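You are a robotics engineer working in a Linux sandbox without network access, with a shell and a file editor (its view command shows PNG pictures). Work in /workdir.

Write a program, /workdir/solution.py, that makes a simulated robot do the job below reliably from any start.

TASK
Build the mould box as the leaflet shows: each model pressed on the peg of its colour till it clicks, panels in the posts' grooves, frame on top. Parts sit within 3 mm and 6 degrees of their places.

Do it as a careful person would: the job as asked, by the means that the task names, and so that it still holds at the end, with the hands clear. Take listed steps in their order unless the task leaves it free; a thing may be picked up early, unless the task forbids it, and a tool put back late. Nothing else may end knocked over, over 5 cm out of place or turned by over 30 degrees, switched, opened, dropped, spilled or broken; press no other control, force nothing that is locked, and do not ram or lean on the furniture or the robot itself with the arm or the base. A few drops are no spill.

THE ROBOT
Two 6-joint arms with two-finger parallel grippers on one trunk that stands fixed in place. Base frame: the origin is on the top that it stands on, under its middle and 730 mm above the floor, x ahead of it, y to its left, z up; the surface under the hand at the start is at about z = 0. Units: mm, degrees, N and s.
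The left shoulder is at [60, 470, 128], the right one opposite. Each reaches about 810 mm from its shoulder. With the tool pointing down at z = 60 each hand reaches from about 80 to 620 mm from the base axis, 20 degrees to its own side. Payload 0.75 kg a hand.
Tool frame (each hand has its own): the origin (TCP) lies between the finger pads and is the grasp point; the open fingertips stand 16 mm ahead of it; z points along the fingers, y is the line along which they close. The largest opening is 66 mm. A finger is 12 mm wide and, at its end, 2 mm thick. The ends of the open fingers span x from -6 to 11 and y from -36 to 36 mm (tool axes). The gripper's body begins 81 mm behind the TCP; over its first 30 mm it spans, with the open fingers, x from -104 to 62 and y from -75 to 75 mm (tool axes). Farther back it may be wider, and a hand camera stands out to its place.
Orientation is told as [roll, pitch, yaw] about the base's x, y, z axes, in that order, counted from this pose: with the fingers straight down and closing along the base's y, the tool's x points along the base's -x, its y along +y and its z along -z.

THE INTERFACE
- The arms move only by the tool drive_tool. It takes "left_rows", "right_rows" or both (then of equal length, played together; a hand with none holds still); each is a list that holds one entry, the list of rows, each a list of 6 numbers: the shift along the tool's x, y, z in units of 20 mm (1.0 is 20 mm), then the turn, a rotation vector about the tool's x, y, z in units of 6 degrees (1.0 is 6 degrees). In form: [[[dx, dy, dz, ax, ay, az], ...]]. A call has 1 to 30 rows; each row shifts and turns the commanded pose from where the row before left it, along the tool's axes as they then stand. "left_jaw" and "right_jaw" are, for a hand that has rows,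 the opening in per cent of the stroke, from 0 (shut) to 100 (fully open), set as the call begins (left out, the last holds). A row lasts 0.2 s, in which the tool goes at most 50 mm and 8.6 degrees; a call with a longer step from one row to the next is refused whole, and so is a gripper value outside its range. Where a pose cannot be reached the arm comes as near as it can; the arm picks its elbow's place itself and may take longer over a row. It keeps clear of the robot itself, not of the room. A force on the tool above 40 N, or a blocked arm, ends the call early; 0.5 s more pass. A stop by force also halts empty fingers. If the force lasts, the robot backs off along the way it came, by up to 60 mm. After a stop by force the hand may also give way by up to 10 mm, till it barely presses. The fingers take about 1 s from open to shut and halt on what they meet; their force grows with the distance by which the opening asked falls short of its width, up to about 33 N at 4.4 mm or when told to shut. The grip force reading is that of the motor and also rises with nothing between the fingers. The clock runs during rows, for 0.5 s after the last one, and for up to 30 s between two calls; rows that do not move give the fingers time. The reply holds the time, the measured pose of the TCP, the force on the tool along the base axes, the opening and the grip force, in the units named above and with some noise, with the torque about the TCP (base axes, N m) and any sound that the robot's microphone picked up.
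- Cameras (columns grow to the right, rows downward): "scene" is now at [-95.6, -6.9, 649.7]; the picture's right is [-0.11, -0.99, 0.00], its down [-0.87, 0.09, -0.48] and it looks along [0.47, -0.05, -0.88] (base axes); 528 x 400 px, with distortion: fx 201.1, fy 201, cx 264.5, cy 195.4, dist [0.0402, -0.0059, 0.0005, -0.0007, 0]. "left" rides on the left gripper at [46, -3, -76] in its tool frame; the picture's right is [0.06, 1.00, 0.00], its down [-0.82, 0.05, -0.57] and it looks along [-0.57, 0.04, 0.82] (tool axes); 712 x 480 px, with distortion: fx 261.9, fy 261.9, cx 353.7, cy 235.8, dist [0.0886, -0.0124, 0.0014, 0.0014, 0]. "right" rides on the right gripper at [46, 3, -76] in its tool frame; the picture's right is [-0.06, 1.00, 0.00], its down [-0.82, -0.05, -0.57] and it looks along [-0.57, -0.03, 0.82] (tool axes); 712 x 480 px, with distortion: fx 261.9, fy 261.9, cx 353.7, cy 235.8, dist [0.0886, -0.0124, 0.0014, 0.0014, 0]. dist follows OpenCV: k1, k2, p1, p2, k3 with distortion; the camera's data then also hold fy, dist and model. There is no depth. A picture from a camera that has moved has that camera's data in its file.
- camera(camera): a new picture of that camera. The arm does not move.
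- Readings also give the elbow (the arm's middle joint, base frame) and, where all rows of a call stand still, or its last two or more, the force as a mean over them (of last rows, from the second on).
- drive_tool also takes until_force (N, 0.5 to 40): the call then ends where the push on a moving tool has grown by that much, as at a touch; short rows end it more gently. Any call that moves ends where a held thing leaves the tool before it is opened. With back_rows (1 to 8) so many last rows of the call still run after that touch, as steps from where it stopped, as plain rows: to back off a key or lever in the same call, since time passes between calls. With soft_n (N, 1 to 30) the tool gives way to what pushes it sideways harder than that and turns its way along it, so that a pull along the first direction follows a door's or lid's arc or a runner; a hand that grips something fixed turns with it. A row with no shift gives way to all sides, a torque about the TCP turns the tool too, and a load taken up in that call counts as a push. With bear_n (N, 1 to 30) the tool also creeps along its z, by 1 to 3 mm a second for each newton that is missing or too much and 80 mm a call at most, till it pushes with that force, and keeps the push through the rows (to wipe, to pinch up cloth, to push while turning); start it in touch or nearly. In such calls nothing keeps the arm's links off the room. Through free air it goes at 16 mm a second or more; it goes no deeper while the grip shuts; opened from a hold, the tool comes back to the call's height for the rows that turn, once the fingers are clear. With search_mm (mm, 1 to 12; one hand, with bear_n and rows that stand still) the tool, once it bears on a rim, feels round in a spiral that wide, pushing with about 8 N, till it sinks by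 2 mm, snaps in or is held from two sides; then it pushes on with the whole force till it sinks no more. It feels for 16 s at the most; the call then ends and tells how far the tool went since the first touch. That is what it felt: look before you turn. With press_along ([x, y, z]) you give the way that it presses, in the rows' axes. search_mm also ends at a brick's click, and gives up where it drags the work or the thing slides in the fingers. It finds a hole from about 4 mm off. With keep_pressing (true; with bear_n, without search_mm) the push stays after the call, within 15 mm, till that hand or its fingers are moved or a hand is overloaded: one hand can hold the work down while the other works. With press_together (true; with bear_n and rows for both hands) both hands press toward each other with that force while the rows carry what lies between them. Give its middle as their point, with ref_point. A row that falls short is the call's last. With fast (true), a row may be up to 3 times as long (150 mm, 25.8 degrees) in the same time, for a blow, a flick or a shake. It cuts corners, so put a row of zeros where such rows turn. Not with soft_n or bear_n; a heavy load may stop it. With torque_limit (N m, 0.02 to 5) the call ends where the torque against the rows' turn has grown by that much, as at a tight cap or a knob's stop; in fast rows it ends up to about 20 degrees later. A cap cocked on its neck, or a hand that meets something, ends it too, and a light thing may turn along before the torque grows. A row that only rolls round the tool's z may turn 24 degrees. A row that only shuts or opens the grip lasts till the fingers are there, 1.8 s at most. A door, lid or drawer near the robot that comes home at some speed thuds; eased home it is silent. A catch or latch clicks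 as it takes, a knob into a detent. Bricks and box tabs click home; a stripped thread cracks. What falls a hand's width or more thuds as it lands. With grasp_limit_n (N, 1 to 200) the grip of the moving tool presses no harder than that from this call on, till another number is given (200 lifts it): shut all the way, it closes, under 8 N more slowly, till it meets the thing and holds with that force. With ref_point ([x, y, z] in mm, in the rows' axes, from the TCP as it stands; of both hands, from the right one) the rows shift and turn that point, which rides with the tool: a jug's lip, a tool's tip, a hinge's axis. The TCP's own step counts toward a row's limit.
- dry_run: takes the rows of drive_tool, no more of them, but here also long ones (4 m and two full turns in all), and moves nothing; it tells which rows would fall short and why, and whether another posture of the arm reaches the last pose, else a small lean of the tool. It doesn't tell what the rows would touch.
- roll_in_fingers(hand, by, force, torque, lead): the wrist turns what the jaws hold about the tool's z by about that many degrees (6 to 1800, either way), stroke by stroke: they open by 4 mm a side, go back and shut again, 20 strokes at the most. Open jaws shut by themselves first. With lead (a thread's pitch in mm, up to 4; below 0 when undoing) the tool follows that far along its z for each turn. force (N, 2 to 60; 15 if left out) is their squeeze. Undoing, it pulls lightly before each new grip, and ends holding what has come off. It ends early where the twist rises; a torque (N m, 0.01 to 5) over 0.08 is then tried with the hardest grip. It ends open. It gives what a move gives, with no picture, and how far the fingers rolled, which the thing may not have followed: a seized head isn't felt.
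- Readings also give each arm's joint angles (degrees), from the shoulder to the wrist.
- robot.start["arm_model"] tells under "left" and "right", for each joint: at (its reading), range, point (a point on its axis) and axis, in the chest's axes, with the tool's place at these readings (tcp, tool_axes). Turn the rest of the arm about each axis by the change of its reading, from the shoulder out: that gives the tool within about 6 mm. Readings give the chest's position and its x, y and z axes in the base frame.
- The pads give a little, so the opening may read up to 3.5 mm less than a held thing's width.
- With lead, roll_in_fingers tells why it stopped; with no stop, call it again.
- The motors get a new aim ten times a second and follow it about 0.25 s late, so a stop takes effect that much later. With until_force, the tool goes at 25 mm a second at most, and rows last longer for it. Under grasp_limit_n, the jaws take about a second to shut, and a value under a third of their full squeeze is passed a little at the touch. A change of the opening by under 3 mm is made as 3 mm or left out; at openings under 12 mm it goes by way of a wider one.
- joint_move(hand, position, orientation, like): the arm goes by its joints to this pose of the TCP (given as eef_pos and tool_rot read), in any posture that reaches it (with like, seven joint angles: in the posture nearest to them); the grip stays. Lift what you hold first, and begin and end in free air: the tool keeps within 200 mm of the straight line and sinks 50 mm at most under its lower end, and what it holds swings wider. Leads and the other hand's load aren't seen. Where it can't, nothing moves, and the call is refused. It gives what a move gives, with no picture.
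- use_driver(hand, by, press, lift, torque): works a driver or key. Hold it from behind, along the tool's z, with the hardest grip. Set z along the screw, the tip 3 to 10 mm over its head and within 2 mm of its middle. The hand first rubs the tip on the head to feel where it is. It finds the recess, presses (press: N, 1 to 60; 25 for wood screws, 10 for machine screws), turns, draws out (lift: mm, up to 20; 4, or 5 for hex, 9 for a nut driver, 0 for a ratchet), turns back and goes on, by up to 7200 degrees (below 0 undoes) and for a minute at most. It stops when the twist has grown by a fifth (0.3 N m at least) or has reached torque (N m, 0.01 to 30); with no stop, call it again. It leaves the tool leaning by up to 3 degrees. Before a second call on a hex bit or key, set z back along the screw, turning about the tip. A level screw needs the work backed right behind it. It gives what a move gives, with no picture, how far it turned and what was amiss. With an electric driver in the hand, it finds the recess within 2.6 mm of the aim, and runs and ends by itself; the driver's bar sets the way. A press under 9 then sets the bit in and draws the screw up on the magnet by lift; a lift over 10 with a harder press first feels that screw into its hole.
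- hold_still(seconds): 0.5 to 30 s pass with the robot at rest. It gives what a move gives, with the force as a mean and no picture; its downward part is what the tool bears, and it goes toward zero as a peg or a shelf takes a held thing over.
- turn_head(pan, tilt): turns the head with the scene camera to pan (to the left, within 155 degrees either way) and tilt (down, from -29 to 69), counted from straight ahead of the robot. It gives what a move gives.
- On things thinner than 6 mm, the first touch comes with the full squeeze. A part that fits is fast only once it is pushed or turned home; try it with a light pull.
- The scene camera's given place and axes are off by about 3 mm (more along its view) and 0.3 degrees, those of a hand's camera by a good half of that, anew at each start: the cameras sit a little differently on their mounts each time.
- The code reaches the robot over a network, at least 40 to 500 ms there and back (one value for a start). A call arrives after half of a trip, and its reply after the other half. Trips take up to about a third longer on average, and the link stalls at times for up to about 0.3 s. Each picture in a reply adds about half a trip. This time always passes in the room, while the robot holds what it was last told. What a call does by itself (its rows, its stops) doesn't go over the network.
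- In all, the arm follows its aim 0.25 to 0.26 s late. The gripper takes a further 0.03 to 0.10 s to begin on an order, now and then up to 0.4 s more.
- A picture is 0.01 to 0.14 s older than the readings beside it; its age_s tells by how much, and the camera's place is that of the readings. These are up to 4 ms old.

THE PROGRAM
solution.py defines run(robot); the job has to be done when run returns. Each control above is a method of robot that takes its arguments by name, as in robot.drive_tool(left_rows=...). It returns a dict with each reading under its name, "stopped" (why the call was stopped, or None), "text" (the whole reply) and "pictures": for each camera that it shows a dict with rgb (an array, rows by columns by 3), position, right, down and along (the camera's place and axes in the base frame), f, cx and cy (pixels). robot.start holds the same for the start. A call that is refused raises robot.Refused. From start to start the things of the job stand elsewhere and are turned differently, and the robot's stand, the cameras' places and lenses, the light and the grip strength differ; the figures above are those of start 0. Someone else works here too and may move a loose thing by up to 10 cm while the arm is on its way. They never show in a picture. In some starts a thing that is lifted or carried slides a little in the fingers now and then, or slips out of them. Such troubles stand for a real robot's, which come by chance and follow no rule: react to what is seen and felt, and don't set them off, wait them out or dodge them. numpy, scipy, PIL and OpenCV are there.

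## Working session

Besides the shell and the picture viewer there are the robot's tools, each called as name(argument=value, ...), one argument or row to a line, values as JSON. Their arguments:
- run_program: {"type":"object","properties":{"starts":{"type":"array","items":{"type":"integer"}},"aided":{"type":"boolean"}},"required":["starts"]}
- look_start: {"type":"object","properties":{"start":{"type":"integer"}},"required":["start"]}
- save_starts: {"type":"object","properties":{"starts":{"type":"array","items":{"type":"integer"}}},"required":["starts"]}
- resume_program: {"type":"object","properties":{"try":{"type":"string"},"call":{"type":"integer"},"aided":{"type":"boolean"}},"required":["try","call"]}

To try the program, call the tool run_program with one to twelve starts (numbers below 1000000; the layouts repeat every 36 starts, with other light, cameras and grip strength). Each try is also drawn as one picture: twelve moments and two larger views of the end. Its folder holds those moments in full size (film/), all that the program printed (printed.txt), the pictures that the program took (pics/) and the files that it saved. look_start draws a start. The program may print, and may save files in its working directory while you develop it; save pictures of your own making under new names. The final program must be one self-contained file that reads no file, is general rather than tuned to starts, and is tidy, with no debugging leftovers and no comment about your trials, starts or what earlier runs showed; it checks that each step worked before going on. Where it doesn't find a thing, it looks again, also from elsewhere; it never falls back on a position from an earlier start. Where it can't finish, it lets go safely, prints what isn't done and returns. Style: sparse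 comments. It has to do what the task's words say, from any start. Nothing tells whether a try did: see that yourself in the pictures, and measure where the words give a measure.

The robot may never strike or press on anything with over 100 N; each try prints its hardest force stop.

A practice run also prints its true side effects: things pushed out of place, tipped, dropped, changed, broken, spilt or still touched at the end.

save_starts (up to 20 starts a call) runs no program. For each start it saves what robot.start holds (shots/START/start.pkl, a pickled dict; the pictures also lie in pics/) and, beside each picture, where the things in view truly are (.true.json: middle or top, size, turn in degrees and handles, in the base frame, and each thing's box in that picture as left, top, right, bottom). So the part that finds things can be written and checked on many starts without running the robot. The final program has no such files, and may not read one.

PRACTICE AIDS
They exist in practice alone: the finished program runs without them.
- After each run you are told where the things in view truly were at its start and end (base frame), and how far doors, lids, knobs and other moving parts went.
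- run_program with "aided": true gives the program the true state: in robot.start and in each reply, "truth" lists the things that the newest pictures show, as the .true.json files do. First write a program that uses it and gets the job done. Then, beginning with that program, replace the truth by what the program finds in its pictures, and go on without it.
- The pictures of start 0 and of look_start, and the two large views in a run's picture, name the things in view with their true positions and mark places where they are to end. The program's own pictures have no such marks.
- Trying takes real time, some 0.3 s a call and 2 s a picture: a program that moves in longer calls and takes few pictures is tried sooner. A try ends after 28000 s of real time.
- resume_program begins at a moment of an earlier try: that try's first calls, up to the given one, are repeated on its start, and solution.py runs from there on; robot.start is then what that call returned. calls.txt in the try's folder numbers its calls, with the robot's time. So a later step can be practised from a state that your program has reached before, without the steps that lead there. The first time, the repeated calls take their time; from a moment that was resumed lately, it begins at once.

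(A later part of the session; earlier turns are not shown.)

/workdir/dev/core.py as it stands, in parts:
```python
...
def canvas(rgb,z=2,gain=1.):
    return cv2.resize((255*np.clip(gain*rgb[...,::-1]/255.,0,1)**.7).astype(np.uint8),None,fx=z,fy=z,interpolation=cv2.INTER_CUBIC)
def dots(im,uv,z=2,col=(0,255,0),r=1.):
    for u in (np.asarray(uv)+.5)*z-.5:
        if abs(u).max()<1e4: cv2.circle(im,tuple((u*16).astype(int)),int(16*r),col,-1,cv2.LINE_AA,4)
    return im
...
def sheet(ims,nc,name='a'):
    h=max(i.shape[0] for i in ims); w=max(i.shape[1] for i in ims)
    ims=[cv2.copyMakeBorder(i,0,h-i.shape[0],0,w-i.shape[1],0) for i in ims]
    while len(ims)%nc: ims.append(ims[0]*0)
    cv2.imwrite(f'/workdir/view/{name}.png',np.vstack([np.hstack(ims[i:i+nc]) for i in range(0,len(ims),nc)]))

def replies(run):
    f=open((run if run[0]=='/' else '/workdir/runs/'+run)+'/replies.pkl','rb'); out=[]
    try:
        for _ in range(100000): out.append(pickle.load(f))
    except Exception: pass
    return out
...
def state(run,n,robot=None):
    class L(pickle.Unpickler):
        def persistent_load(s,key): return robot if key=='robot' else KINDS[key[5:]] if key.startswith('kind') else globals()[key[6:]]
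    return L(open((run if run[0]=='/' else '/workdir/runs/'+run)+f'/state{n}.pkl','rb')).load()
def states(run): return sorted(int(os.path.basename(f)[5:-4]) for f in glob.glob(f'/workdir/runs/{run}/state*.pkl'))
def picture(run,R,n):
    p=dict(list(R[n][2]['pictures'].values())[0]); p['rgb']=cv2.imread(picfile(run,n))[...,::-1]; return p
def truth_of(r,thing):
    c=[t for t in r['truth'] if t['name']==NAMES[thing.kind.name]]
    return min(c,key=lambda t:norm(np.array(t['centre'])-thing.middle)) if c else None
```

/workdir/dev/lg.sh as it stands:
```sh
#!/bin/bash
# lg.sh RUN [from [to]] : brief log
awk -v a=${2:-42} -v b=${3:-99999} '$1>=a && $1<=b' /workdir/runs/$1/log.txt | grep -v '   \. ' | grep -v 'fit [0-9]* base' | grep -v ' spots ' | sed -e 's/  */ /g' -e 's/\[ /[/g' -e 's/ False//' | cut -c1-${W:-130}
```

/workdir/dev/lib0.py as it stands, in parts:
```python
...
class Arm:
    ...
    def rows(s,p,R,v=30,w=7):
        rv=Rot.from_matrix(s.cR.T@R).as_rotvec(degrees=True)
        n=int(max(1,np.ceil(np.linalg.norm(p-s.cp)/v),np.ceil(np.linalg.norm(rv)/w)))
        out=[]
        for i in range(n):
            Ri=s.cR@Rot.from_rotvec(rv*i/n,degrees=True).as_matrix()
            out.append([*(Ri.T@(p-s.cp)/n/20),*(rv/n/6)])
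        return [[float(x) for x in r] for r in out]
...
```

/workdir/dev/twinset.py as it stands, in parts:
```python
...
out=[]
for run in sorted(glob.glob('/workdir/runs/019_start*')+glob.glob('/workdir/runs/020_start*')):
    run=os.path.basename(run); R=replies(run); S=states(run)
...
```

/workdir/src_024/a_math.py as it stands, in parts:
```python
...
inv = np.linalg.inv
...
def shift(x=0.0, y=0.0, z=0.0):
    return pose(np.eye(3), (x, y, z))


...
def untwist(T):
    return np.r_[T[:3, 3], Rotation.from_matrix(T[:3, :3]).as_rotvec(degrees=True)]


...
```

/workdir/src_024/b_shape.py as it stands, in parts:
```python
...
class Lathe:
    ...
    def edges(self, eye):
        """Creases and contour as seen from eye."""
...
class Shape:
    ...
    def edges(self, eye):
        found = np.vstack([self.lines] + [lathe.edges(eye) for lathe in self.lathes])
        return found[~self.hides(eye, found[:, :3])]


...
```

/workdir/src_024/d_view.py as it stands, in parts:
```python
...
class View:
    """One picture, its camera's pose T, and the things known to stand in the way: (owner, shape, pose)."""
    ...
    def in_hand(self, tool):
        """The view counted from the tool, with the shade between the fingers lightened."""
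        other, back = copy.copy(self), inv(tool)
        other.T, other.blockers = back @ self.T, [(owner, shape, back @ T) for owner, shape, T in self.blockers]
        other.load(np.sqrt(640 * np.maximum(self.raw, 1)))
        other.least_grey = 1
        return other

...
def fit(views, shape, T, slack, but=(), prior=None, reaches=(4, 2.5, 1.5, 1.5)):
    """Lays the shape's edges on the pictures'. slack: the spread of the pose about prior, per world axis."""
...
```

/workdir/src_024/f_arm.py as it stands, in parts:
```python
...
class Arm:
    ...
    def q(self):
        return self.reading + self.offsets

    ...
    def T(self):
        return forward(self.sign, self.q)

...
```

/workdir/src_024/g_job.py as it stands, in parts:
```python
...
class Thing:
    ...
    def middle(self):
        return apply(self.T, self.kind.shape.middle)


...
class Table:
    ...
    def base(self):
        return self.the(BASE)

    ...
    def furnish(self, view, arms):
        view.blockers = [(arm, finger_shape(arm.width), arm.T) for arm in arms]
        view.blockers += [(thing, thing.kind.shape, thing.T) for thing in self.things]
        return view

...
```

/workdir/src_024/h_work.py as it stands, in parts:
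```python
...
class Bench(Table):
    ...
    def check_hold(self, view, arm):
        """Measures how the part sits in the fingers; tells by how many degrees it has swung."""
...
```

```bash
cd /workdir && cat dev/core.py | head -70; cat dev/fits.py | head -50
```

```text
import glob,pickle,json,sys,os
def _load0(parts='abc'):
    for f in sorted(glob.glob('/workdir/src/*.py')):
        if os.path.basename(f)[0] in parts: exec(compile(open(f).read(),f,'exec'),globals())
_load0(os.environ.get('PARTS','abcdefghi'))
np.set_printoptions(precision=2,suppress=True,linewidth=170)
def load(run,n):
    d=pickle.load(open(f'/workdir/runs/{run}/{n}.pkl','rb')); return d,list(d['pictures'].values())[0]
def canvas(rgb,z=2,gain=1.):
    return cv2.resize((255*np.clip(gain*rgb[...,::-1]/255.,0,1)**.7).astype(np.uint8),None,fx=z,fy=z,interpolation=cv2.INTER_CUBIC)
def dots(im,uv,z=2,col=(0,255,0),r=1.):
    for u in (np.asarray(uv)+.5)*z-.5:
        if abs(u).max()<1e4: cv2.circle(im,tuple((u*16).astype(int)),int(16*r),col,-1,cv2.LINE_AA,4)
    return im
def crop(im,c,h,z):
    x,y=(np.array(c)*z).astype(int); h=int(h*z)
    p=cv2.copyMakeBorder(im,2*h,2*h,2*h,2*h,0); x=np.clip(x,-h,im.shape[1]+h-1); y=np.clip(y,-h,im.shape[0]+h-1)
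    return p[y+h:y+3*h,x+h:x+3*h].copy()
def sheet(ims,nc,name='a'):
    h=max(i.shape[0] for i in ims); w=max(i.shape[1] for i in ims)
    ims=[cv2.copyMakeBorder(i,0,h-i.shape[0],0,w-i.shape[1],0) for i in ims]
    while len(ims)%nc: ims.append(ims[0]*0)
    cv2.imwrite(f'/workdir/view/{name}.png',np.vstack([np.hstack(ims[i:i+nc]) for i in range(0,len(ims),nc)]))

def replies(run):
    f=open((run if run[0]=='/' else '/workdir/runs/'+run)+'/replies.pkl','rb'); out=[]
    try:
        for _ in range(100000): out.append(pickle.load(f))
    except Exception: pass
    return out
_PF={}
def picfile(run,call):
    run=run if run[0]=='/' else '/workdir/runs/'+run
    if run not in _PF:
        R=replies(run); calls=[i for i,r in enumerate(R) if i and r[0]=='camera']
        files=sorted((f for f in glob.glob(run+'/pics/*.png') if int(os.path.basename(f).split('_')[0])>0),key=lambda f:int(os.path.basename(f).split('_')[0]))
        _PF[run]=dict(zip(calls,files[len(files)-len(calls):] if len(files)>len(calls)+1 else files))
    return _PF[run][call]

# ---- replaying states
def note(*a): pass
def show(*a): pass
def check(*a): pass
def checkpoint(*a): pass
KINDS={k.name:k for k in MODELS+[BASE,POST,FRAME,LEAFLET,LONG,SHORT,RACK]}
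NAMES={"base":"mould base","post":"corner post","frame":"tie frame","long panel":"long side panel","short panel":"short side panel","cask":"model cask","buoy":"model buoy","capstan":"model capstan"}
def state(run,n,robot=None):
    class L(pickle.Unpickler):
        def persistent_load(s,key): return robot if key=='robot' else KINDS[key[5:]] if key.startswith('kind') else globals()[key[6:]]
    return L(open((run if run[0]=='/' else '/workdir/runs/'+run)+f'/state{n}.pkl','rb')).load()
def states(run): return sorted(int(os.path.basename(f)[5:-4]) for f in glob.glob(f'/workdir/runs/{run}/state*.pkl'))
def picture(run,R,n):
    p=dict(list(R[n][2]['pictures'].values())[0]); p['rgb']=cv2.imread(picfile(run,n))[...,::-1]; return p
def truth_of(r,thing):
    c=[t for t in r['truth'] if t['name']==NAMES[thing.kind.name]]
    return min(c,key=lambda t:norm(np.array(t['centre'])-thing.middle)) if c else None
# fits.py RUN n1 n2 ... [z=zoom] [h=halfsize]: overlays of numbered fits
from core import *
a=[x for x in sys.argv[2:] if '=' not in x]; o=dict(z='2',h='0',nc='3',raw='0'); o.update(x.split('=') for x in sys.argv[2:] if '=' in x)
run=sys.argv[1] if sys.argv[1][0]=='/' else '/workdir/runs/'+sys.argv[1]; z=float(o['z']); ims=[]
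for grp in a:
    im=None
    for k,n in enumerate(grp.split('+')):
        call,cam,name,share,uv=pickle.load(open(f'{run}/fit{int(n):03d}.pkl','rb'))
        if im is None:
            rgb=cv2.imread(picfile(run,call))[...,::-1]; im=canvas(rgb,z,215/np.percentile(rgb,98)); c=(uv.min(0)+uv.max(0))/2 if len(uv) else (356,240); title=f'{n} {name} {share:.2f}'
        if o['raw']=='0': dots(im,uv,z,[(0,255,0),(255,0,255)][k%2],.9)
    if float(o['h']): im=crop(im,c,float(o['h']),z)
    cv2.putText(im,title,(4,16),0,.55,(0,255,255),1,cv2.LINE_AA); ims.append(im)
sheet(ims,min(int(o['nc']),len(ims)))
```

```bash
cd /workdir/dev && cat > t1.py <<'E'
from core import *
for run,calls in (('024_start10',(113,126,163)),('024_start29',(139,155,193))):
    R=replies(run)
    for c in calls:
        for t in R[c][2]['truth']:
            if 'capstan' in t['name'] or 'base' in t['name']: print(run,c,{k:v for k,v in t.items() if k!='box'})
E
python3 t1.py; python3 fits.py 024_start10 36 39 41 45 z=3 h=60 nc=4
```

```text
024_start10 113 {'name': 'mould base', 'centre': [359.0, -147.0, 12.0], 'size': [190.0, 150.0, 23.0], 'yaw': -145.0, 'tilt': 0, 'foot_top_z': [0.0, 23.0]}
024_start10 113 {'name': 'model capstan', 'centre': [326.0, -167.0, 62.0], 'size': [24.0, 24.0, 36.0], 'yaw': 170.0, 'tilt': 2, 'foot_top_z': [44.0, 81.0]}
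024_start10 126 {'name': 'mould base', 'centre': [359.0, -147.0, 12.0], 'size': [190.0, 150.0, 23.0], 'yaw': -145.0, 'tilt': 0, 'foot_top_z': [0.0, 23.0]}
024_start10 126 {'name': 'model capstan', 'centre': [328.0, -168.0, 65.0], 'size': [24.0, 24.0, 36.0], 'yaw': 169.0, 'tilt': 1, 'foot_top_z': [47.0, 83.0]}
024_start10 163 {'name': 'mould base', 'centre': [359.0, -147.0, 12.0], 'size': [190.0, 150.0, 23.0], 'yaw': -145.0, 'tilt': 0, 'foot_top_z': [0.0, 23.0]}
024_start10 163 {'name': 'model capstan', 'centre': [327.0, -168.0, 61.0], 'size': [24.0, 24.0, 36.0], 'yaw': -162.0, 'tilt': 0, 'foot_top_z': [43.0, 79.0]}
024_start29 139 {'name': 'mould base', 'centre': [270.0, -73.0, 12.0], 'size': [190.0, 150.0, 23.0], 'yaw': -89.0, 'tilt': 0, 'foot_top_z': [0.0, 23.0]}
024_start29 139 {'name': 'model capstan', 'centre': [272.0, -113.0, 61.0], 'size': [24.0, 24.0, 36.0], 'yaw': 109.0, 'tilt': 1, 'foot_top_z': [43.0, 80.0]}
024_start29 155 {'name': 'mould base', 'centre': [270.0, -72.0, 12.0], 'size': [190.0, 150.0, 23.0], 'yaw': -90.0, 'tilt': 0, 'foot_top_z': [0.0, 23.0]}
024_start29 155 {'name': 'model capstan', 'centre': [271.0, -110.0, 61.0], 'size': [24.0, 24.0, 36.0], 'yaw': 110.0, 'tilt': 4, 'foot_top_z': [42.0, 80.0]}
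024_start29 193 {'name': 'mould base', 'centre': [269.0, -72.0, 12.0], 'size': [190.0, 150.0, 23.0], 'yaw': -90.0, 'tilt': 0, 'foot_top_z': [0.0, 23.0]}
024_start29 193 {'name': 'model capstan', 'centre': [270.0, -111.0, 66.0], 'size': [24.0, 24.0, 36.0], 'yaw': 128.0, 'tilt': 0, 'foot_top_z': [48.0, 84.0]}
```

View /workdir/view/a.png

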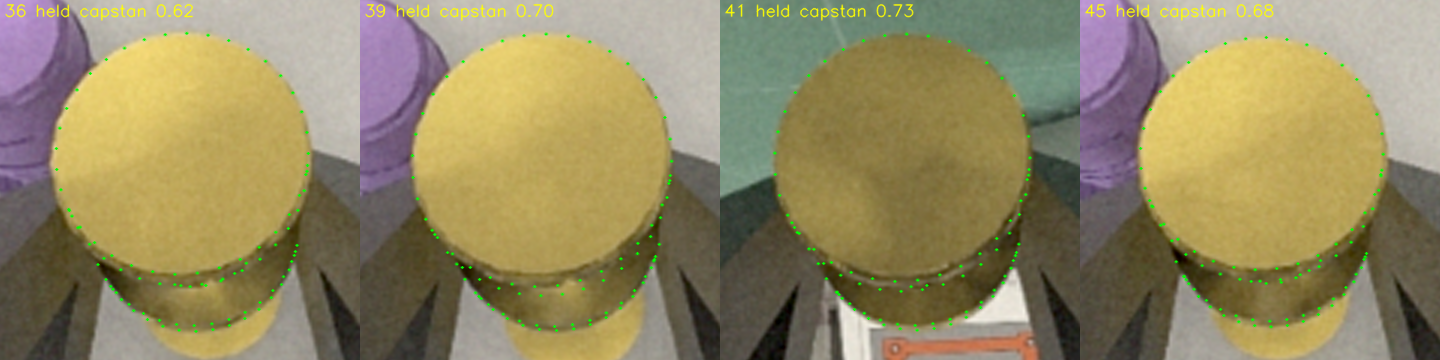

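```bash
cd /workdir && W=150 dev/lg.sh 024_start24 235 345 | grep -v handiest | cut -c1-150 | head -75
```

```text
 237 621.0 fit 69 slotted block 0.73 2556 [346.64 151.52 -0.45]
 237 621.0 fit 70 long panel 0.72 628 [364.15 147.66 7.48]
 241 628.5 gripped 3.80 5 [-0.57 0.33 -0.63 -0.05 -0.02 0.1 ]
 244 640.7 == long panel
 245 640.7 fit 71 held long panel 0.75 699 [13.7 0.26 47.26] [0.02 -0.07 0.03] [-0.72 -0.01 0.14] 
 249 650.5 hover 63.50 [-0.1 -0.64 0.42 -0.45 -0.15 -0.02]
 251 659.2 levelled [-1.29 6.33 47.15 -0.37 -0.25 -0.09] [-3.7 5.5 -4. ]
 252 663.9 centred [-0.67 0.51 34.16 0.01 0.05 0.04] [-0.5 0.4 -1.5]
 253 663.9 fit 73 held long panel 0.73 718 [13.76 0.38 47.42] [0.07 0.09 0.15] [-0.07 -0.04 -0.05] 
 254 667.8 entered 0 [0.82 -1.12 4.84 -0.65 -0.05 0.09] [1.2 -1.5 4.6]
 255 669.4 bear 4 [0.84 -1.2 4.83 -0.66 -0.14 0.11] [1.2 -2.4 3.5]
 256 671.0 bear 8 [0.81 -0.9 4.78 -0.62 -0.21 0.08] [2.5 -6.5 7.6]
 258 676.2 == long panel
 259 676.2 fit 74 held long panel 0.74 698 [13.62 0.25 47.11] [-0.17 -0.1 -0.3 ] [0.09 0.07 0.03] 
 261 683.2 hover -63.50 [0.13 0.66 -2.14 0.38 -0.01 0.24]
 263 694.5 levelled [-0.15 -6.74 39.69 0.16 0.1 0.09] [4.3 -11.6 1.1]
 264 699.0 centred [-0.86 1.03 34.55 0.06 0.09 -0.01] [-4.1 8.9 -2.8]
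 265 699.0 fit 76 held long panel 0.71 715 [13.69 0.31 47.18] [0. 0.08 0.09] [0.03 0.14 -0.05] 
 266 703.0 entered 1 [0.05 -1.8 5.01 -0.67 -0.01 0.16] [0. -2. 3.2]
 267 704.8 bear 4 [-0.52 -1.16 5.05 -0.54 0.05 0.2 ] [1.1 -2.8 4.1]
 268 706.4 bear 8 [-0.82 -0.87 4.95 -0.58 0.13 0.25] [2.6 -4.3 7.3]
 270 711.5 == long panel
 271 711.5 fit 77 held long panel 0.75 706 [13.68 0.3 47.24] [0.07 -0.04 0.04] [-0.06 -0.16 0.09] 
 273 717.4 hover 63.50 [0.48 -0.55 0.98 -0.34 -0.14 -0.01]
 275 726.1 levelled [-1.51 6.23 45.14 -0.31 0.03 0. ] [-1.8 0.4 -2.4]
 276 730.8 centred [-0.49 1.81 32.25 0.24 0.04 0.22] [-0.4 -0.4 -0.4]
 277 730.8 fit 79 held long panel 0.77 706 [13.7 0.36 47.29] [0.02 0.04 0.04] [-0.04 -0.01 -0. ] 
 278 734.6 entered 2 [1.45 -1.25 4.8 -0.68 -0.27 0.39] [2.2 -2.6 3.5]
 279 736.3 bear 4 [1.37 -1.23 4.8 -0.77 -0.31 0.47] [3.6 -11.7 8.3]
 280 737.9 bear 8 [1.55 -1.79 4.69 -1.13 -0.45 0.51] [-4.1 10.7 5. ]
 282 743.0 == long panel
 283 743.0 fit 80 held long panel 0.70 691 [13.58 0.08 46.96] [-0.16 -0.17 -0.32] [0.25 0.08 0.06] 
 285 750.1 hover -63.50 [0.63 0.59 -0.5 -0.12 0.01 0.22]
 287 761.4 levelled [0.96 -6.65 42.4 0.1 0.13 0.03] [3.4 -5.5 0.2]
 288 765.9 centred [-1.14 1.24 30.83 0.12 0.11 0.03] [-2. 4.5 -2.2]
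 289 765.9 fit 82 held long panel 0.75 705 [13.69 0.35 47.21] [0.1 0.17 0.25] [-0.22 0.03 -0.03] 
 290 769.6 entered 3 [0.6 -1.98 5.51 -1.01 -0.28 -0.07] [3.8 -8. 8. ]
 291 771.2 bear 4 [0.55 -1.73 5.15 -1.16 -0.2 -0.04] [0.9 -0.5 4. ]
 292 772.9 bear 8 [0.38 -1.67 4.91 -1.34 -0.1 -0.08] [-0.1 -2.8 7.9]
 294 778.0 == long panel
 295 778.0 fit 83 held long panel 0.75 704 [13.7 0.24 47.18] [-0.02 -0.07 -0.02] [0.1 0.06 -0.01] 
 297 784.1 hover 63.50 [-0.21 -0.26 1.7 -0.29 0.11 -0.02]
 299 792.8 levelled [-1.48 6.35 45.11 -0.42 0.05 0.16] [-0.6 -1.1 -0.4]
 300 797.3 centred [0.01 0.38 31.44 0.01 0.08 0.2 ] [3.6 -7.6 1.6]
 301 797.3 fit 85 held long panel 0.76 710 [13.71 0.35 47.26] [0.04 0.08 0.07] [-0.08 -0.1 -0.04] 
 302 801.0 entered 4 [0.73 -1.61 4.79 -0.71 -0.22 0.11] [-0.1 3.7 4.6]
 303 802.6 bear 4 [0.65 -1.57 4.78 -0.75 -0.07 0.19] [-0.2 -1.8 4.3]
 304 804.3 bear 8 [0.58 -1.09 4.66 -0.73 0.11 0.15] [0.3 -1.3 6.3]
 306 809.4 == long panel
 307 809.4 fit 86 held long panel 0.75 705 [13.62 0.22 47.08] [-0.07 -0.1 -0.18] [0.07 -0.02 0.04] 
 309 816.5 hover -63.50 [0.72 -0.27 0.43 -0.28 -0.05 0.15]
 311 827.9 levelled [0.47 -5.1 36.76 0.49 0.17 0.01] [4.9 -11.4 1.8]
 312 832.6 centred [-1.17 0.99 29.31 0.25 0.26 0.05] [-3. 6.9 -3.1]
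 313 832.6 fit 88 held long panel 0.76 706 [13.71 0.33 47.29] [0.11 0.07 0.21] [-0.08 -0.05 -0.01] 
 314 836.6 entered 5 [0.83 -1.65 4.58 -0.75 -0.01 -0.12] [1.5 -3.1 8.3]
 315 838.2 bear 4 [0.65 -1.58 4.68 -0.84 0.04 -0.09] [-1.7 4.9 1.8]
 316 839.9 bear 8 [0.36 -1.35 4.55 -0.94 0.1 -0.02] [0.3 -0.3 7.6]
 318 845.0 !! TROUBLE Trouble the long panel won't go into its place
 318 845.0 == long panel
 318 845.0 plan long panel 7.41 -1 None [358.88 -85.04 264.96] lean 15.84 56.46 93.84
 321 855.0 fit 89 held long panel 0.71 719 [13.67 0.25 47.14] [-0.11 -0. -0.13] [0.12 0.17 -0.18] 
 323 861.7 fit 90 offered 0.58 810 [-16.59 0.63 30.25] [1.02 0.78 -1.65 0.53 -0.6 -0.58]
 327 869.1 gripped 3.80 5 [0.38 -0.08 0.68 0.08 -0.28 0.12]
 329 873.2 == long panel
 329 873.2 plan long panel 0.60 1 0 [350.08 -55.16 68. ] lean 92.89 15.28 None
 332 889.0 == long panel
 333 889.0 fit 91 held long panel 0.73 837 [-4.22 -0.24 50.38] [0.17 0.01 -0.22] [0.59 0.04 0.12] 
 336 896.9 hover 63.50 [-0.04 -0.69 -0.37 -0.31 0.27 -0.19]
 338 905.3 levelled [-0.42 6.75 39.73 -0.54 0.32 -0.31] [1.8 1.5 0.9]
 339 910.0 centred [-0.6 0.34 33.07 -0.11 0.03 0.08] [2.4 4.7 1.7]
 340 910.0 fit 93 held long panel 0.79 750 [-4.36 -0.26 50.44] [-0.09 -0.02 0.05] [0.03 -0.11 0.08] 
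 341 914.0 entered 0 [-0.47 0.14 -0.8 0.04 0.08 -0.24] [1.6 1.2 0.2]
 345 919.1 fit 95 seated long panel 0.94 694 [351.23 -57.85 17.67] [-0.1 -0.55 1.42 -0.74 -0.37 0.2 ]
 345 919.1 == long panel
 345 919.1 plan long panel 0.38 -1 1 [251.69 -65.85 16. ] lean 14.62 15.00 None
```

```bash
cd /workdir/dev && cat > t1.py <<'E'
from core import *
run='024_start24'
R=replies(run)
for c in states(run):
    if c<240 or c>470: continue
    job=state(run,c)
    held=[a for a in job.arms if a.held]
    if not held or R[c+1][0]!='camera': continue
    a=held[0]; t=truth_of(R[c+1][2],a.held)
    b=[t for t in R[c+1][2]['truth'] if 'base' in t['name']]
    print(c,a.side,a.held.kind.name,a.held.middle.round(1),t and (t['centre'],t['yaw'],t['tilt'],t['foot_top_z']), a.q.round(), job.base.T[:3,3].round(1), b and b[0]['centre'])
E
python3 t1.py;  cd ..; W=150 dev/lg.sh 024_start24 375 480 | grep -E "entered|held|plan|seated|gripped" | cut -c1-150 | head -75
```

```text
244 left long panel [251.  -64.7 105.2] ([251.0, -67.0, 99.0], 95.0, 1, [73.0, 126.0]) [ 69.  36.  57.   4.  74. -17.] [301.6 -61.5  16. ] [300.0, -63.0, 12.0]
258 left long panel [251.8 -65.3 109.9] ([251.0, -68.0, 104.0], 95.0, 1, [79.0, 130.0]) [ 69.  35.  58.   5.  72. -16.] [300.2 -60.4  16. ] [300.0, -63.0, 12.0]
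270 left long panel [251.4 -64.4 109.1] ([251.0, -66.0, 104.0], 95.0, 1, [77.0, 130.0]) [ 69.  34.  59.   5.  72. -16.] [301.4 -59.8  16. ] [300.0, -63.0, 12.0]
282 left long panel [251.2 -65.5 113.4] ([251.0, -68.0, 108.0], 96.0, 1, [82.0, 134.0]) [ 69.  34.  60.   5.  71. -16.] [300.2 -60.2  16. ] [300.0, -63.0, 12.0]
294 left long panel [250.9 -65.3 109.7] ([251.0, -67.0, 104.0], 95.0, 1, [78.0, 130.0]) [ 69.  34.  60.   6.  71. -17.] [300.2 -60.1  16. ] [300.0, -63.0, 12.0]
306 left long panel [251.  -65.5 108.8] ([251.0, -68.0, 103.0], 96.0, 1, [77.0, 129.0]) [ 69.  34.  59.   5.  72. -16.] [300.5 -60.2  16. ] [300.0, -63.0, 12.0]
332 right long panel [348.7 -55.7 114.6] ([348.0, -58.0, 120.0], -84.0, 180, [94.0, 146.0]) [ 49.  20.  81.  12.  68. -50.] [300.3 -60.2  16. ] [300.0, -63.0, 12.0]
356 left long panel [250.1 -66.9 111.4] ([250.0, -69.0, 104.0], -85.0, 0, [78.0, 130.0]) [ 69.  34.  60.   5.  70. -17.] [301.5 -61.6  16. ] [300.0, -63.0, 12.0]
381 left short panel [291.8   9.3 113.9] ([293.0, 6.0, 109.0], -174.0, 0, [83.0, 135.0]) [  63.   33.   59.    0.   88. -111.] [300.  -60.1  16. ] [300.0, -63.0, 12.0]
393 left short panel [292.8   8.3 112.9] ([293.0, 6.0, 108.0], -175.0, 0, [83.0, 134.0]) [  64.   33.   58.   -0.   88. -110.] [299.9 -60.2  16. ] [300.0, -63.0, 12.0]
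406 left short panel [294.2   6.9 110.1] ([295.0, 5.0, 105.0], -175.0, 1, [79.0, 131.0]) [  64.   34.   57.   -1.   88. -111.] [300.6 -60.3  16. ] [300.0, -63.0, 12.0]
418 left short panel [293.1   7.8 110.1] ([293.0, 6.0, 105.0], -175.0, 1, [79.0, 131.0]) [  64.   34.   57.   -0.   89. -111.] [300.3 -60.7  16. ] [300.0, -63.0, 12.0]
431 left short panel [293.1   7.7 110.9] ([294.0, 6.0, 106.0], -175.0, 1, [80.0, 132.0]) [  64.   35.   57.   -0.   89. -111.] [300.9 -61.   16. ] [300.0, -63.0, 12.0]
443 left short panel [294.5   7.  113.6] ([295.0, 5.0, 108.0], -175.0, 0, [83.0, 134.0]) [  64.   34.   58.   -0.   88. -111.] [300.4 -60.7  16. ] [300.0, -63.0, 12.0]
 379 1002.0 gripped 3.80 5 [0.24 -0.18 -1.03 0.14 -0.01 0.16]
 382 1010.0 fit 105 held short panel 0.78 648 [2.38 0.45 49.16] [0.02 0.11 0.13] [-0.75 0.19 -0.14] 
 388 1028.1 fit 107 held short panel 0.80 601 [2.25 0.41 49.13] [-0.07 -0.03 -0.03] [0.02 -0.12 0.04] 
 389 1031.8 entered 0 [0.35 -1.13 4.83 -0.61 -0.08 0.02] [-2.9 6.8 2.5]
 394 1040.1 fit 108 held short panel 0.70 643 [2.17 0.05 48.94] [0.01 -0.18 -0.2 ] [0.4 -0.17 -0.14] 
 401 1061.8 fit 110 held short panel 0.76 605 [2.25 0.31 49.13] [0.03 0.1 0.19] [-0.35 0.09 0.22] 
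 402 1065.5 entered 1 [0.2 -1.88 4.82 -0.43 -0.22 -0.2 ] [-3.7 7.8 2. ]
 407 1073.8 fit 111 held short panel 0.75 643 [2.18 0.18 49.02] [-0.02 -0.03 -0.11] [0.22 -0.1 -0.28] 
 413 1092.2 fit 113 held short panel 0.77 613 [2.2 0.32 49.09] [-0.07 0.03 0.07] [-0.23 0.2 0.31] 
 414 1095.9 entered 2 [0.07 -1.19 4.16 -0.42 -0.27 -0.08] [5.1 -7.8 9.3]
 419 1104.3 fit 114 held short panel 0.75 643 [2.19 0.1 49.03] [-0.01 -0.08 -0.05] [0.3 -0.01 -0.29] 
 426 1125.8 fit 116 held short panel 0.78 618 [2.17 0.31 49.08] [-0.04 0.09 0.05] [-0.27 0.04 0.19] 
 427 1129.5 entered 3 [-0.12 -0.96 4.14 -0.37 -0.02 -0.1 ] [0.3 -1.3 5.9]
 432 1137.9 fit 117 held short panel 0.78 642 [2.2 0.3 49.1] [0.06 0.02 0.02] [0.07 -0.04 -0.13] 
 438 1156.3 fit 119 held short panel 0.76 619 [2.2 0.38 49.1 ] [0.01 0.01 0. ] [-0.15 -0.01 0.19] 
 439 1160.1 entered 4 [0.51 -0.89 3.55 -0.26 -0.19 -0.29] [0. -1.2 3.3]
 444 1168.5 fit 120 held short panel 0.70 649 [2.11 0.03 48.97] [-0.08 -0.16 -0.14] [0.43 -0.04 -0.28] 
 450 1188.1 fit 122 held short panel 0.78 604 [2.37 0.31 49.08] [0.33 0.12 0.11] [-0.35 -0.14 0.2 ] 
 451 1191.9 entered 5 [0.59 -1.08 3.75 -0.56 -0.13 -0.26] [3.4 -8. 11.2]
 455 1200.5 plan short panel 7.86 -1 None [350.91 -88.61 249.17] lean 0.51 59.95 91.98
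 458 1214.0 fit 123 held short panel 0.64 657 [1.99 0.21 49.04] [-0.4 0.02 -0.04] [0.25 0.04 -0.09] 
 466 1231.7 gripped 3.80 5 [-0.15 0.59 0.37 -0.42 0.37 0.17]
 468 1235.8 plan short panel 1.19 1 0 [308.25 -130.26 68. ] lean 92.06 29.63 None
 472 1254.2 fit 125 held short panel 0.88 610 [39.34 0.07 28.18] [0.65 0.04 -5.11] [0.01 0.42 0.13] SLID
 478 1272.8 fit 127 held short panel 0.87 586 [39.33 0.02 28.17] [0.01 -0.01 -0.02] [0.05 -0.03 -0.08] 
 479 1276.8 entered 0 [3.52 -1. 0.48 0.39 -0.5 -0.23] [-0.2 -2.3 0. ]
```

```bash
cd /workdir && grep -E "calibration|fit [0-9]+ (slotted|base|frame|leaflet)" runs/024_start24/log.txt | awk '$1<50 || ($1>230 && $1<256) || ($1>345 && $1<392)' | sed -e 's/  */ /g' | cut -c1-230; cd dev; python3 fits.py 024_start24 69+70 71 z=1.4 nc=2
```

```text
 6 12.1 fit 1 leaflet 0.66 1042 [520.71 -54.19 1.19]
 6 12.1 fit 2 base 0.81 606 [300.01 -62.96 16.94]
 6 12.1 fit 3 slotted block 0.67 573 [348.05 149.59 0.1 ]
 6 12.1 fit 4 frame 0.75 677 [ 271.07 -377.8 0.23]
 8 21.4 fit 5 base 0.87 1623 [310.6 -63.8 13.31]
 8 21.4 calibration right base [-1.19 -0.19 -0.13 3.12 1.01 1.99] [ 0.01 0.08 -0.05 0.03 -0. 0.01] [0.15] [[299.59 -63.01 16. ], [ 271.07 -377.8 0. ]]
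 11 32.5 fit 6 base 0.91 1585 [299.64 -61.3 15.26]
 11 32.5 calibration right base [-1.31 -0. -0.29 3.41 0.83 2.47] [ 0.99 0.47 -0.55 -0.09 -0.07 -0.07] [0.57 0.39] [[300.43 -60.38 15.98], [ 271.07 -377.8 0. ]]
 14 45.3 fit 7 frame 0.80 2079 [ 269.38 -373.38 0.89]
 14 45.3 calibration right frame [-1.46 -0.15 -0.07 3.43 0.71 2.65] [ 0.71 0.45 -0.4 -0.07 -0.04 -0.04] [0.91 0.48 0.59] [[301.24 -61.25 15.95], [ 269.21 -374.12 0.04]]
 16 52.9 fit 8 frame 0.88 2365 [ 269.24 -373.44 0.69]
 16 52.9 calibration right frame [-1.57 -0.16 -0.12 3.54 0.77 2.41] [ 0.97 -0.04 -0.11 -0.12 -0.04 -0.05] [1.09 0.62 0.91 1.07] [[301.5 -61.26 15.84], [ 269.33 -373.63 0.19]]
 19 62.6 fit 9 frame 0.80 2308 [ 269.17 -373.22 0.64]
 19 62.6 calibration right frame [-1.58 -0.18 -0.09 3.53 0.77 2.37] [ 1. -0.01 -0.09 -0.1 -0.06 -0.06] [1.02 0.72 1.3 0.94 1.48] [[301.45 -61.49 15.82], [ 269.07 -373.68 0.16]]
 22 72.5 fit 10 base 0.88 1643 [301.16 -62.17 15.71]
 22 72.5 calibration right base [-1.58 -0.24 0.07 3.55 0.66 2.46] [ 1.01 0.28 -0.44 -0.08 -0.08 -0.08] [1.05 0.93 1.52 1.12 1.45 0.82] [[301.17 -61.81 15.9 ], [ 268.66 -373.76 0.08]]
 25 81.7 fit 11 base 0.84 2181 [301.78 -62.05 15.7 ]
 25 81.7 calibration right base [-1.56 -0.24 0.08 3.49 0.63 2.3 ] [ 1.11 0.26 -0.44 -0.08 -0.09 -0.09] [1.11 0.83 1.93 1.08 1.49 0.85 0.86] [[301.45 -61.78 15.82], [ 268.89 -373.9 0.03]]
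 29 101.2 fit 12 slotted block 0.91 1720 [346.7 140.75 -4.04]
 29 101.2 calibration left slotted block [ 0.48 0.18 -1.01 -1.62 2.08 -0.5 ] [-0.19 0.21 -0.17 0.01 0.03 0.03] [0.33] [[347.07 150.95 -0.01], [301.45 -61.78 15.82]]
 32 112.2 fit 13 slotted block 0.76 2129 [338.59 153.54 2.07]
 32 112.2 calibration left slotted block [ 0.17 0.21 -0.7 -1.85 1.39 -1.36] [-0.63 -0.98 -3.51 0.31 0.11 0.11] [0.68 0.69] [[346.95 151.84 -0.02], [301.45 -61.78 15.82]]
 34 118.3 fit 14 base 0.87 1688 [302.67 -62.43 18.01]
 34 118.3 calibration left base [ 0.19 0.26 -0.27 -1.7 1.07 -0.71] [-0.8 0.19 -5. 0.21 0.1 0.11] [1.06 1.51 1.07] [[346.1 151.31 -0.34], [300.35 -60.09 16.1 ]]
 36 125.3 fit 15 base 0.88 1584 [300.36 -59.84 16.2 ]
 36 125.3 calibration left base [ 0.15 0.24 -0.26 -1.61 1.02 -0.72] [-0.62 -0.15 -5.06 0.13 0.07 0.08] [1.26 1.86 0.83 1.47] [[346.1 151. -0.36], [300.42 -60.19 16.14]]
 38 130.4 fit 16 base 0.89 1515 [300.04 -60.09 15.48]
 38 130.4 calibration left base [ 0.18 0.04 -0.04 -1.65 0.95 -0.6 ] [-0.48 -0.66 -4.78 0.05 0.05 0.06] [1.68 1.86 1.19 1.38 1.66] [[345.71 151.45 -0.32], [300.12 -59.85 16.14]]
 40 137.8 fit 17 slotted block 0.67 2293 [345.97 152.17 -0.81]
 40 137.8 calibration left slotted block [ 0.2 0.06 -0.08 -1.7 0.91 -0.66] [-0.7 -0.9 -4.72 -0.01 0.06 0.08] [1.97 1.82 1.41 1.34 1.63 1.06] [[346.19 151.38 -0.43], [300.27 -60.27 16.22]]
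 42 146.2 fit 18 slotted block 0.84 1975 [346.31 151.24 -0.64]
 42 146.2 calibration left slotted block [ 0.2 0.1 -0.13 -1.71 0.94 -0.64] [-0.76 -0.9 -4.89 -0.04 0.08 0.09] [1.85 2.04 1.34 1.27 1.63 1.07 0.87] [[346.19 151.37 -0.43], [300.24 -60.27 16.19]]
 234 606.6 fit 67 base 0.77 2659 [301.64 -61.55 16.61] [-0.26 0.24 0.61 0.29 -0.01 0.06]
 237 621.0 fit 69 slotted block 0.73 2556 [346.64 151.52 -0.45]
 245 640.7 fit 72 base 0.77 1790 [300.24 -60.38 16.52] [-1.41 1.17 0.52 0.04 -0.06 0.68]
 348 932.3 fit 96 slotted block 0.77 2397 [345.23 151.33 1.02]
 357 950.6 fit 99 base 0.70 2190 [300.12 -60.45 16.51] [-1.39 1.13 0.51 0.08 0.12 0.97]
 373 987.7 fit 101 base 0.63 3085 [300.02 -60.05 16.88] [-0.09 0.39 0.88 0.25 -0.58 0.22]
 375 994.4 fit 103 slotted block 0.84 1691 [344.8 151.72 0.26]
 382 1010.0 fit 106 base 0.64 3905 [299.88 -60.16 15.95] [-0.14 -0.1 -0.05 0.22 -0.48 0.02]
```

View /workdir/view/a.png

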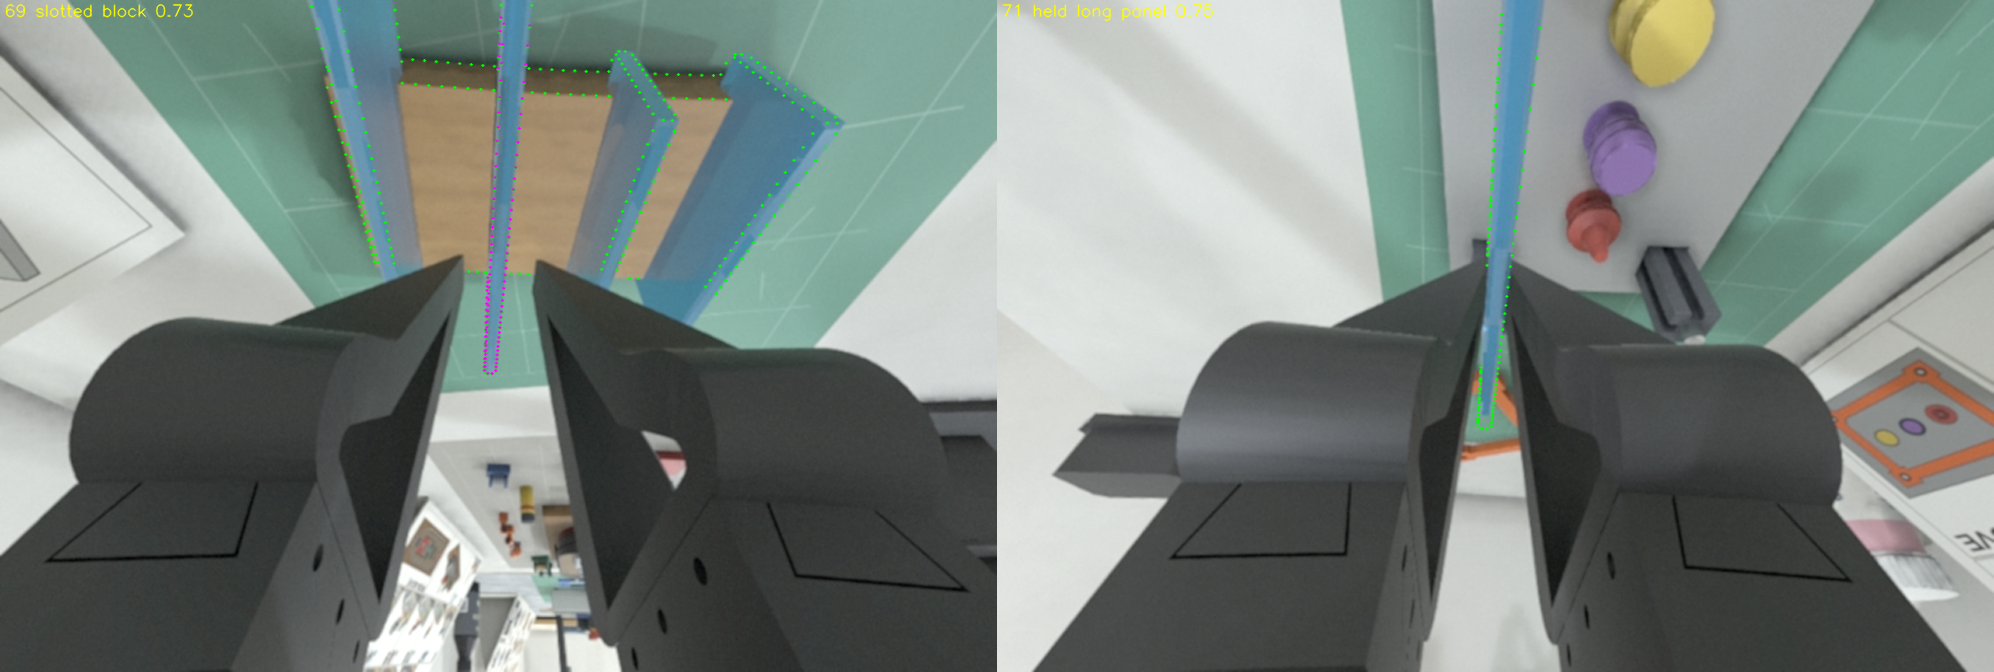

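```bash
cd /workdir/dev && cat > t1.py <<'E'
from core import *
for d in sorted(glob.glob('/workdir/runs/024_start*'))+sorted(glob.glob('/workdir/runs/020_start*'))[:0]:
    run=os.path.basename(d); R=replies(run); rows={}
    for c in states(run):
        if c+1>=len(R) or R[c+1][0]!='camera': continue
        job=state(run,c)
        held=[a for a in job.arms if a.held]
        if not held: continue
        a=held[0]; t=truth_of(R[c+1][2],a.held)
        if not t: continue
        key=(a.side[0],tuple(untwist(inv(a.nominal_mount)@a.mount)[:3].round(1)))
        k=a.held.kind.name
        e=a.held.middle[2]-t['centre'][2]
        L=rows.setdefault(key,[])
        if not L or L[-1][0]!=k[:2] or abs(L[-1][1]-e)>1.5: L.append((k[:2],round(e,1)))
    for key,L in rows.items(): print(run[4:],key[0],np.array(key[1]),' '.join(f'{k}{e:+.1f}' for k,e in L))
E
python3 t1.py
```

```text
start10 r [-1.1 -0.9  0.7] ca-0.1 bu+0.8 ca-2.5 ca-0.3 po+8.7 po-1.0 lo+2.0 sh+7.1 fr+1.7
start10 l [0.3 0.5 0.1] po-0.7 sh-0.4 sh-4.8
start13 r [-0.8  0.5  0.4] ca+0.2 bu+1.3 ca+0.6 po-1.0 fr+0.6
start13 l [2.5 1.1 1.8] po+0.2 lo+0.8 sh+0.0
start14 r [-1.   1.6 -5.6] ca+0.4 bu-0.1 ca+0.9 po-1.9 sh+0.5 fr+1.1
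start14 l [-1.3  0.1 -0.4] po-0.9 lo-0.5 sh+0.2
start17 r [-0.   1.2 -0.1] ca+0.1 bu-0.6 ca+0.9 po-0.2 sh+4.0 fr-0.0
start17 l [0.7 1.2 3.4] po-0.9 lo-0.9 sh-0.1
start21 r [ 2.1 -0.1 -0.6] ca+0.1 bu+0.4 ca-0.3 po-1.4 fr+4.4
start21 l [0.6 0.3 3.9] po+0.5 po-1.6 lo-0.6 sh+4.2 sh-1.3
start22 r [-1.2  2.2  1. ] ca+0.6 bu-0.3 ca-0.6 po-1.4 sh-0.7 fr+0.6
start22 l [-0.7  0.1  2.3] po+0.1 lo+0.1 lo+1.8 sh+0.3
start24 r [ 1.1  0.3 -0.4] ca+0.5 bu+0.6 ca-0.4 po-1.2 lo-5.4 sh-4.0 fr+0.6
start24 l [-0.8 -0.9 -4.9] po-1.2 lo+6.2 sh+4.9
start29 r [ 2.1  0.6 -1.8] ca-0.4 bu+0.3 po+0.3 po+2.2 lo-1.2 sh-1.0 fr+4.1
start29 l [0.6 1.6 1.5] ca+0.6 ca-5.0 ca-0.0 po-1.4 lo-0.6 sh-0.7
start3 r [-1.3 -0.1 -1.4] ca+0.6 bu+1.2 ca-0.2 po-1.5 fr+1.3
start3 l [-0.4 -0.1 -0.9] po-0.7 lo+0.3 sh+0.8
start35 r [ 0.2 -1.1 -1.1] ca+0.1 bu+0.7 ca+0.5 sh-2.4 fr+9.5
start35 l [ 0.8  1.8 -0.7] po-2.3 po+0.6 po-2.1 lo-1.4 sh-0.8
start7 r [-0.2 -2.1 -1. ] ca-0.1 bu+1.0 ca+0.5 po-0.2 lo-1.2 sh-1.9 fr+6.7
start7 l [-1.7  0.1  0.1] po+2.2 po+8.2 lo-1.6 sh-0.2
start9 r [-0.1  1.1  0.5] ca+1.1 bu+0.5 ca-0.8 po-2.5 po-0.0 sh+0.2 fr+0.2
start9 l [ 0.4  0.4 -1.7] po-1.2 lo-0.4 sh+0.4
```

```bash
cd /workdir/dev && cat > held.py <<'E'
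# held.py PREFIX [kinds]: error of the held part against the truth, before and after check_hold
from core import *
kinds=sys.argv[2].split(',') if len(sys.argv)>2 else None
for d in sorted(glob.glob(f'/workdir/runs/{sys.argv[1]}*')):
    run=os.path.basename(d); R=replies(run); out=[]; last=None
    for c in states(run):
        if c+1>=len(R) or R[c+1][0]!='camera': continue
        job=state(run,c)
        held=[a for a in job.arms if a.held]
        if not held: continue
        a=held[0]; th=a.held
        if kinds and th.kind.name.split()[0] not in kinds: continue
        t=truth_of(R[c+1][2],th)
        if not t: continue
        e0=th.middle[2]-t['centre'][2]
        view=job.furnish(View(picture(run,R,c+1),a.T@a.mount,job.whites[a.side]),[a])
        try: job.check_hold(view,a)
        except Trouble: pass
        e=th.middle[2]-t['centre'][2]
        if abs(e)>2.4 or abs(e0)>3: out.append(f'{c}{th.kind.name[:2]}{e0:+.1f}>{e:+.1f}')
    print(run,*out,flush=True)
E
time python3 held.py 024
```

```text
024_start10 262po+8.7>-2.2 427sh-1.7>-5.2 438sh-4.8>-3.4 460sh+7.1>+1.7
024_start13
024_start14
024_start17 376sh+4.0>+3.9
024_start21 302sh+4.2>+0.2 352fr+4.4>+1.0
024_start22
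024_start24 244lo+6.2>+6.1 258lo+5.9>+6.3 270lo+5.1>+5.1 282lo+5.4>+5.8 294lo+5.7>+5.8 306lo+5.8>+6.0 332lo-5.4>-5.2 356lo+7.4>+7.1 381sh+4.9>+4.7 393sh+4.9>+5.1 406sh+5.1>+5.2 418sh+5.1>+5.2 431sh+4.9>+4.9 443sh+5.6>+5.7 471sh-4.0>+0.1 493sh+4.8>+4.8 506sh+4.6>+4.8 519sh+4.4>+4.2 532sh+4.4>+4.5 546sh+4.7>+4.9 558sh+5.4>+5.4
024_start29 154ca-5.0>+0.9 458fr+4.1>-0.4
024_start3
024_start35 333fr+9.5>+0.7
024_start7 151po+8.2>+4.4 353fr+6.7>+0.6
024_start9
real	1m26.309s
user	1m18.961s
sys	0m6.973s
```

```bash
cd /workdir && awk '$1>=235 && $1<=245' runs/024_start24/log.txt | grep -v "\. short" | cut -c1-170; cd dev; cat > t1.py <<'E'
from core import *
run='024_start24'
R=replies(run)
for c in (237,245):
    for t in R[c][2]['truth']:
        if 'panel' in t['name'] or 'block' in t['name']: print(c,t['name'],t['centre'],t['yaw'],t['tilt'],t['foot_top_z'])
job=state(run,244); a=job.arms[1]; th=a.held
print(th.grip.T.round(2), inv(th.local).round(2))
p=picture(run,R,245); print(p['f'],p['fy'],p['cx'],p['cy'],p['dist'])
view=job.furnish(View(p,a.T@a.mount,job.whites[a.side]),[a]); own=view.in_hand(a.T)
ims=[]
for dz in (0,3,6,9):
    T=shift(z=dz)@th.local
    f=fit([own],th.kind.shape,T,(.5,1,.3,1,.5,1),[th]); print(dz,f.share,f.length)
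    im=canvas(p['rgb'],4,1.1); dots(im,own.edges(th.kind.shape,f.T,[th])[1],4); ims.append(im[150*4:340*4,320*4:390*4])
sheet(ims,4)
E
python3 t1.py
```

```text
 235  614.5    . r 28 [ 298.  -467.8  219.4] F [-0.7  0.9 -2.8] w 37.20 
 236  621.0    . l 28 [362.4 139.3  88.2] F [-0.4  0.2 -1. ] w 20.20 
 237  621.0 fit 69 slotted block 0.73 2556 [346.64 151.52  -0.45]
 237  621.0 fit 70 long panel 0.72 628 [364.15 147.66   7.48]
 238  623.9    . l 6 [363.3 147.   63.6] F [ 2.2 -1.8  0.3] w 20.20 
 239  625.6    . l 5 [362.7 148.   56.7] F [ 0.2 -0.2 -2.3] w 20.20 
 240  627.3    . l 4 [363.8 148.6  56.6] F [ 2.4 -2.6 -0.2] w 20.20 
 241  628.5    . l 1 [363.8 148.5  56.6] F [-0.69  1.29  0.06] w 3.80 
 241  628.5 gripped 3.80 5 [-0.57  0.33 -0.63 -0.05 -0.02  0.1 ]
 242  631.0    . l 8 [362.9 149.3  77.7] F [ 3.2 -4.9  0.7] w 3.80 
 243  638.1    . l 39 [259.8 -56.1 183.7] F [-5.1 13.7 -3.3] w 3.80 
 244  640.7    . l 39 [251.2 -66.1 128.3] F [ 0.   1.2 -4.6] w 3.80 
 244  640.7 == long panel
 245  640.7 fit 71 held long panel 0.75 699 [13.7   0.26 47.26] [ 0.02 -0.07  0.03] [-0.72 -0.01  0.14] 
 245  640.7 fit 72 base 0.77 1790 [300.24 -60.38  16.52] [-1.41  1.17  0.52  0.04 -0.06  0.68]
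 245  640.7 handiest [0.09]
 245  640.7 handiest [0.24 2.6 ]
237 short side panel [294.0, 159.0, 34.0] -102.0 0 [8.0, 60.0]
237 short side panel [330.0, 152.0, 34.0] -102.0 0 [8.0, 60.0]
237 long side panel [365.0, 145.0, 34.0] -102.0 0 [8.0, 60.0]
237 long side panel [400.0, 138.0, 34.0] -102.0 0 [8.0, 60.0]
237 slotted block [347.0, 149.0, 11.0] -102.0 0 [0.0, 22.0]
245 short side panel [294.0, 160.0, 34.0] -102.0 0 [8.0, 60.0]
245 short side panel [329.0, 153.0, 34.0] -102.0 0 [8.0, 60.0]
245 long side panel [251.0, -67.0, 99.0] 95.0 1 [73.0, 126.0]
245 long side panel [399.0, 138.0, 34.0] -102.0 0 [8.0, 60.0]
245 slotted block [346.0, 149.0, 11.0] -102.0 0 [0.0, 22.0]
[[-0.97  0.    0.26  0.6 ]
 [ 0.    1.    0.    0.  ]
 [-0.26  0.   -0.97 48.41]
 [ 0.    0.    0.    1.  ]] [[ 0.97 -0.   -0.26 -0.99]
 [-0.   -1.    0.    0.  ]
 [-0.26  0.   -0.97 49.17]
 [ 0.    0.    0.    1.  ]]
261.9 261.9 353.7 235.8 [ 0.09 -0.01  0.    0.    0.  ]
0 0.7494564746061005 699.2562538503391
3 0.7105513676280436 699.7922747789368
6 0.6591447418116875 650.6712688202956
9 0.6262474971104447 667.5371960254865
```

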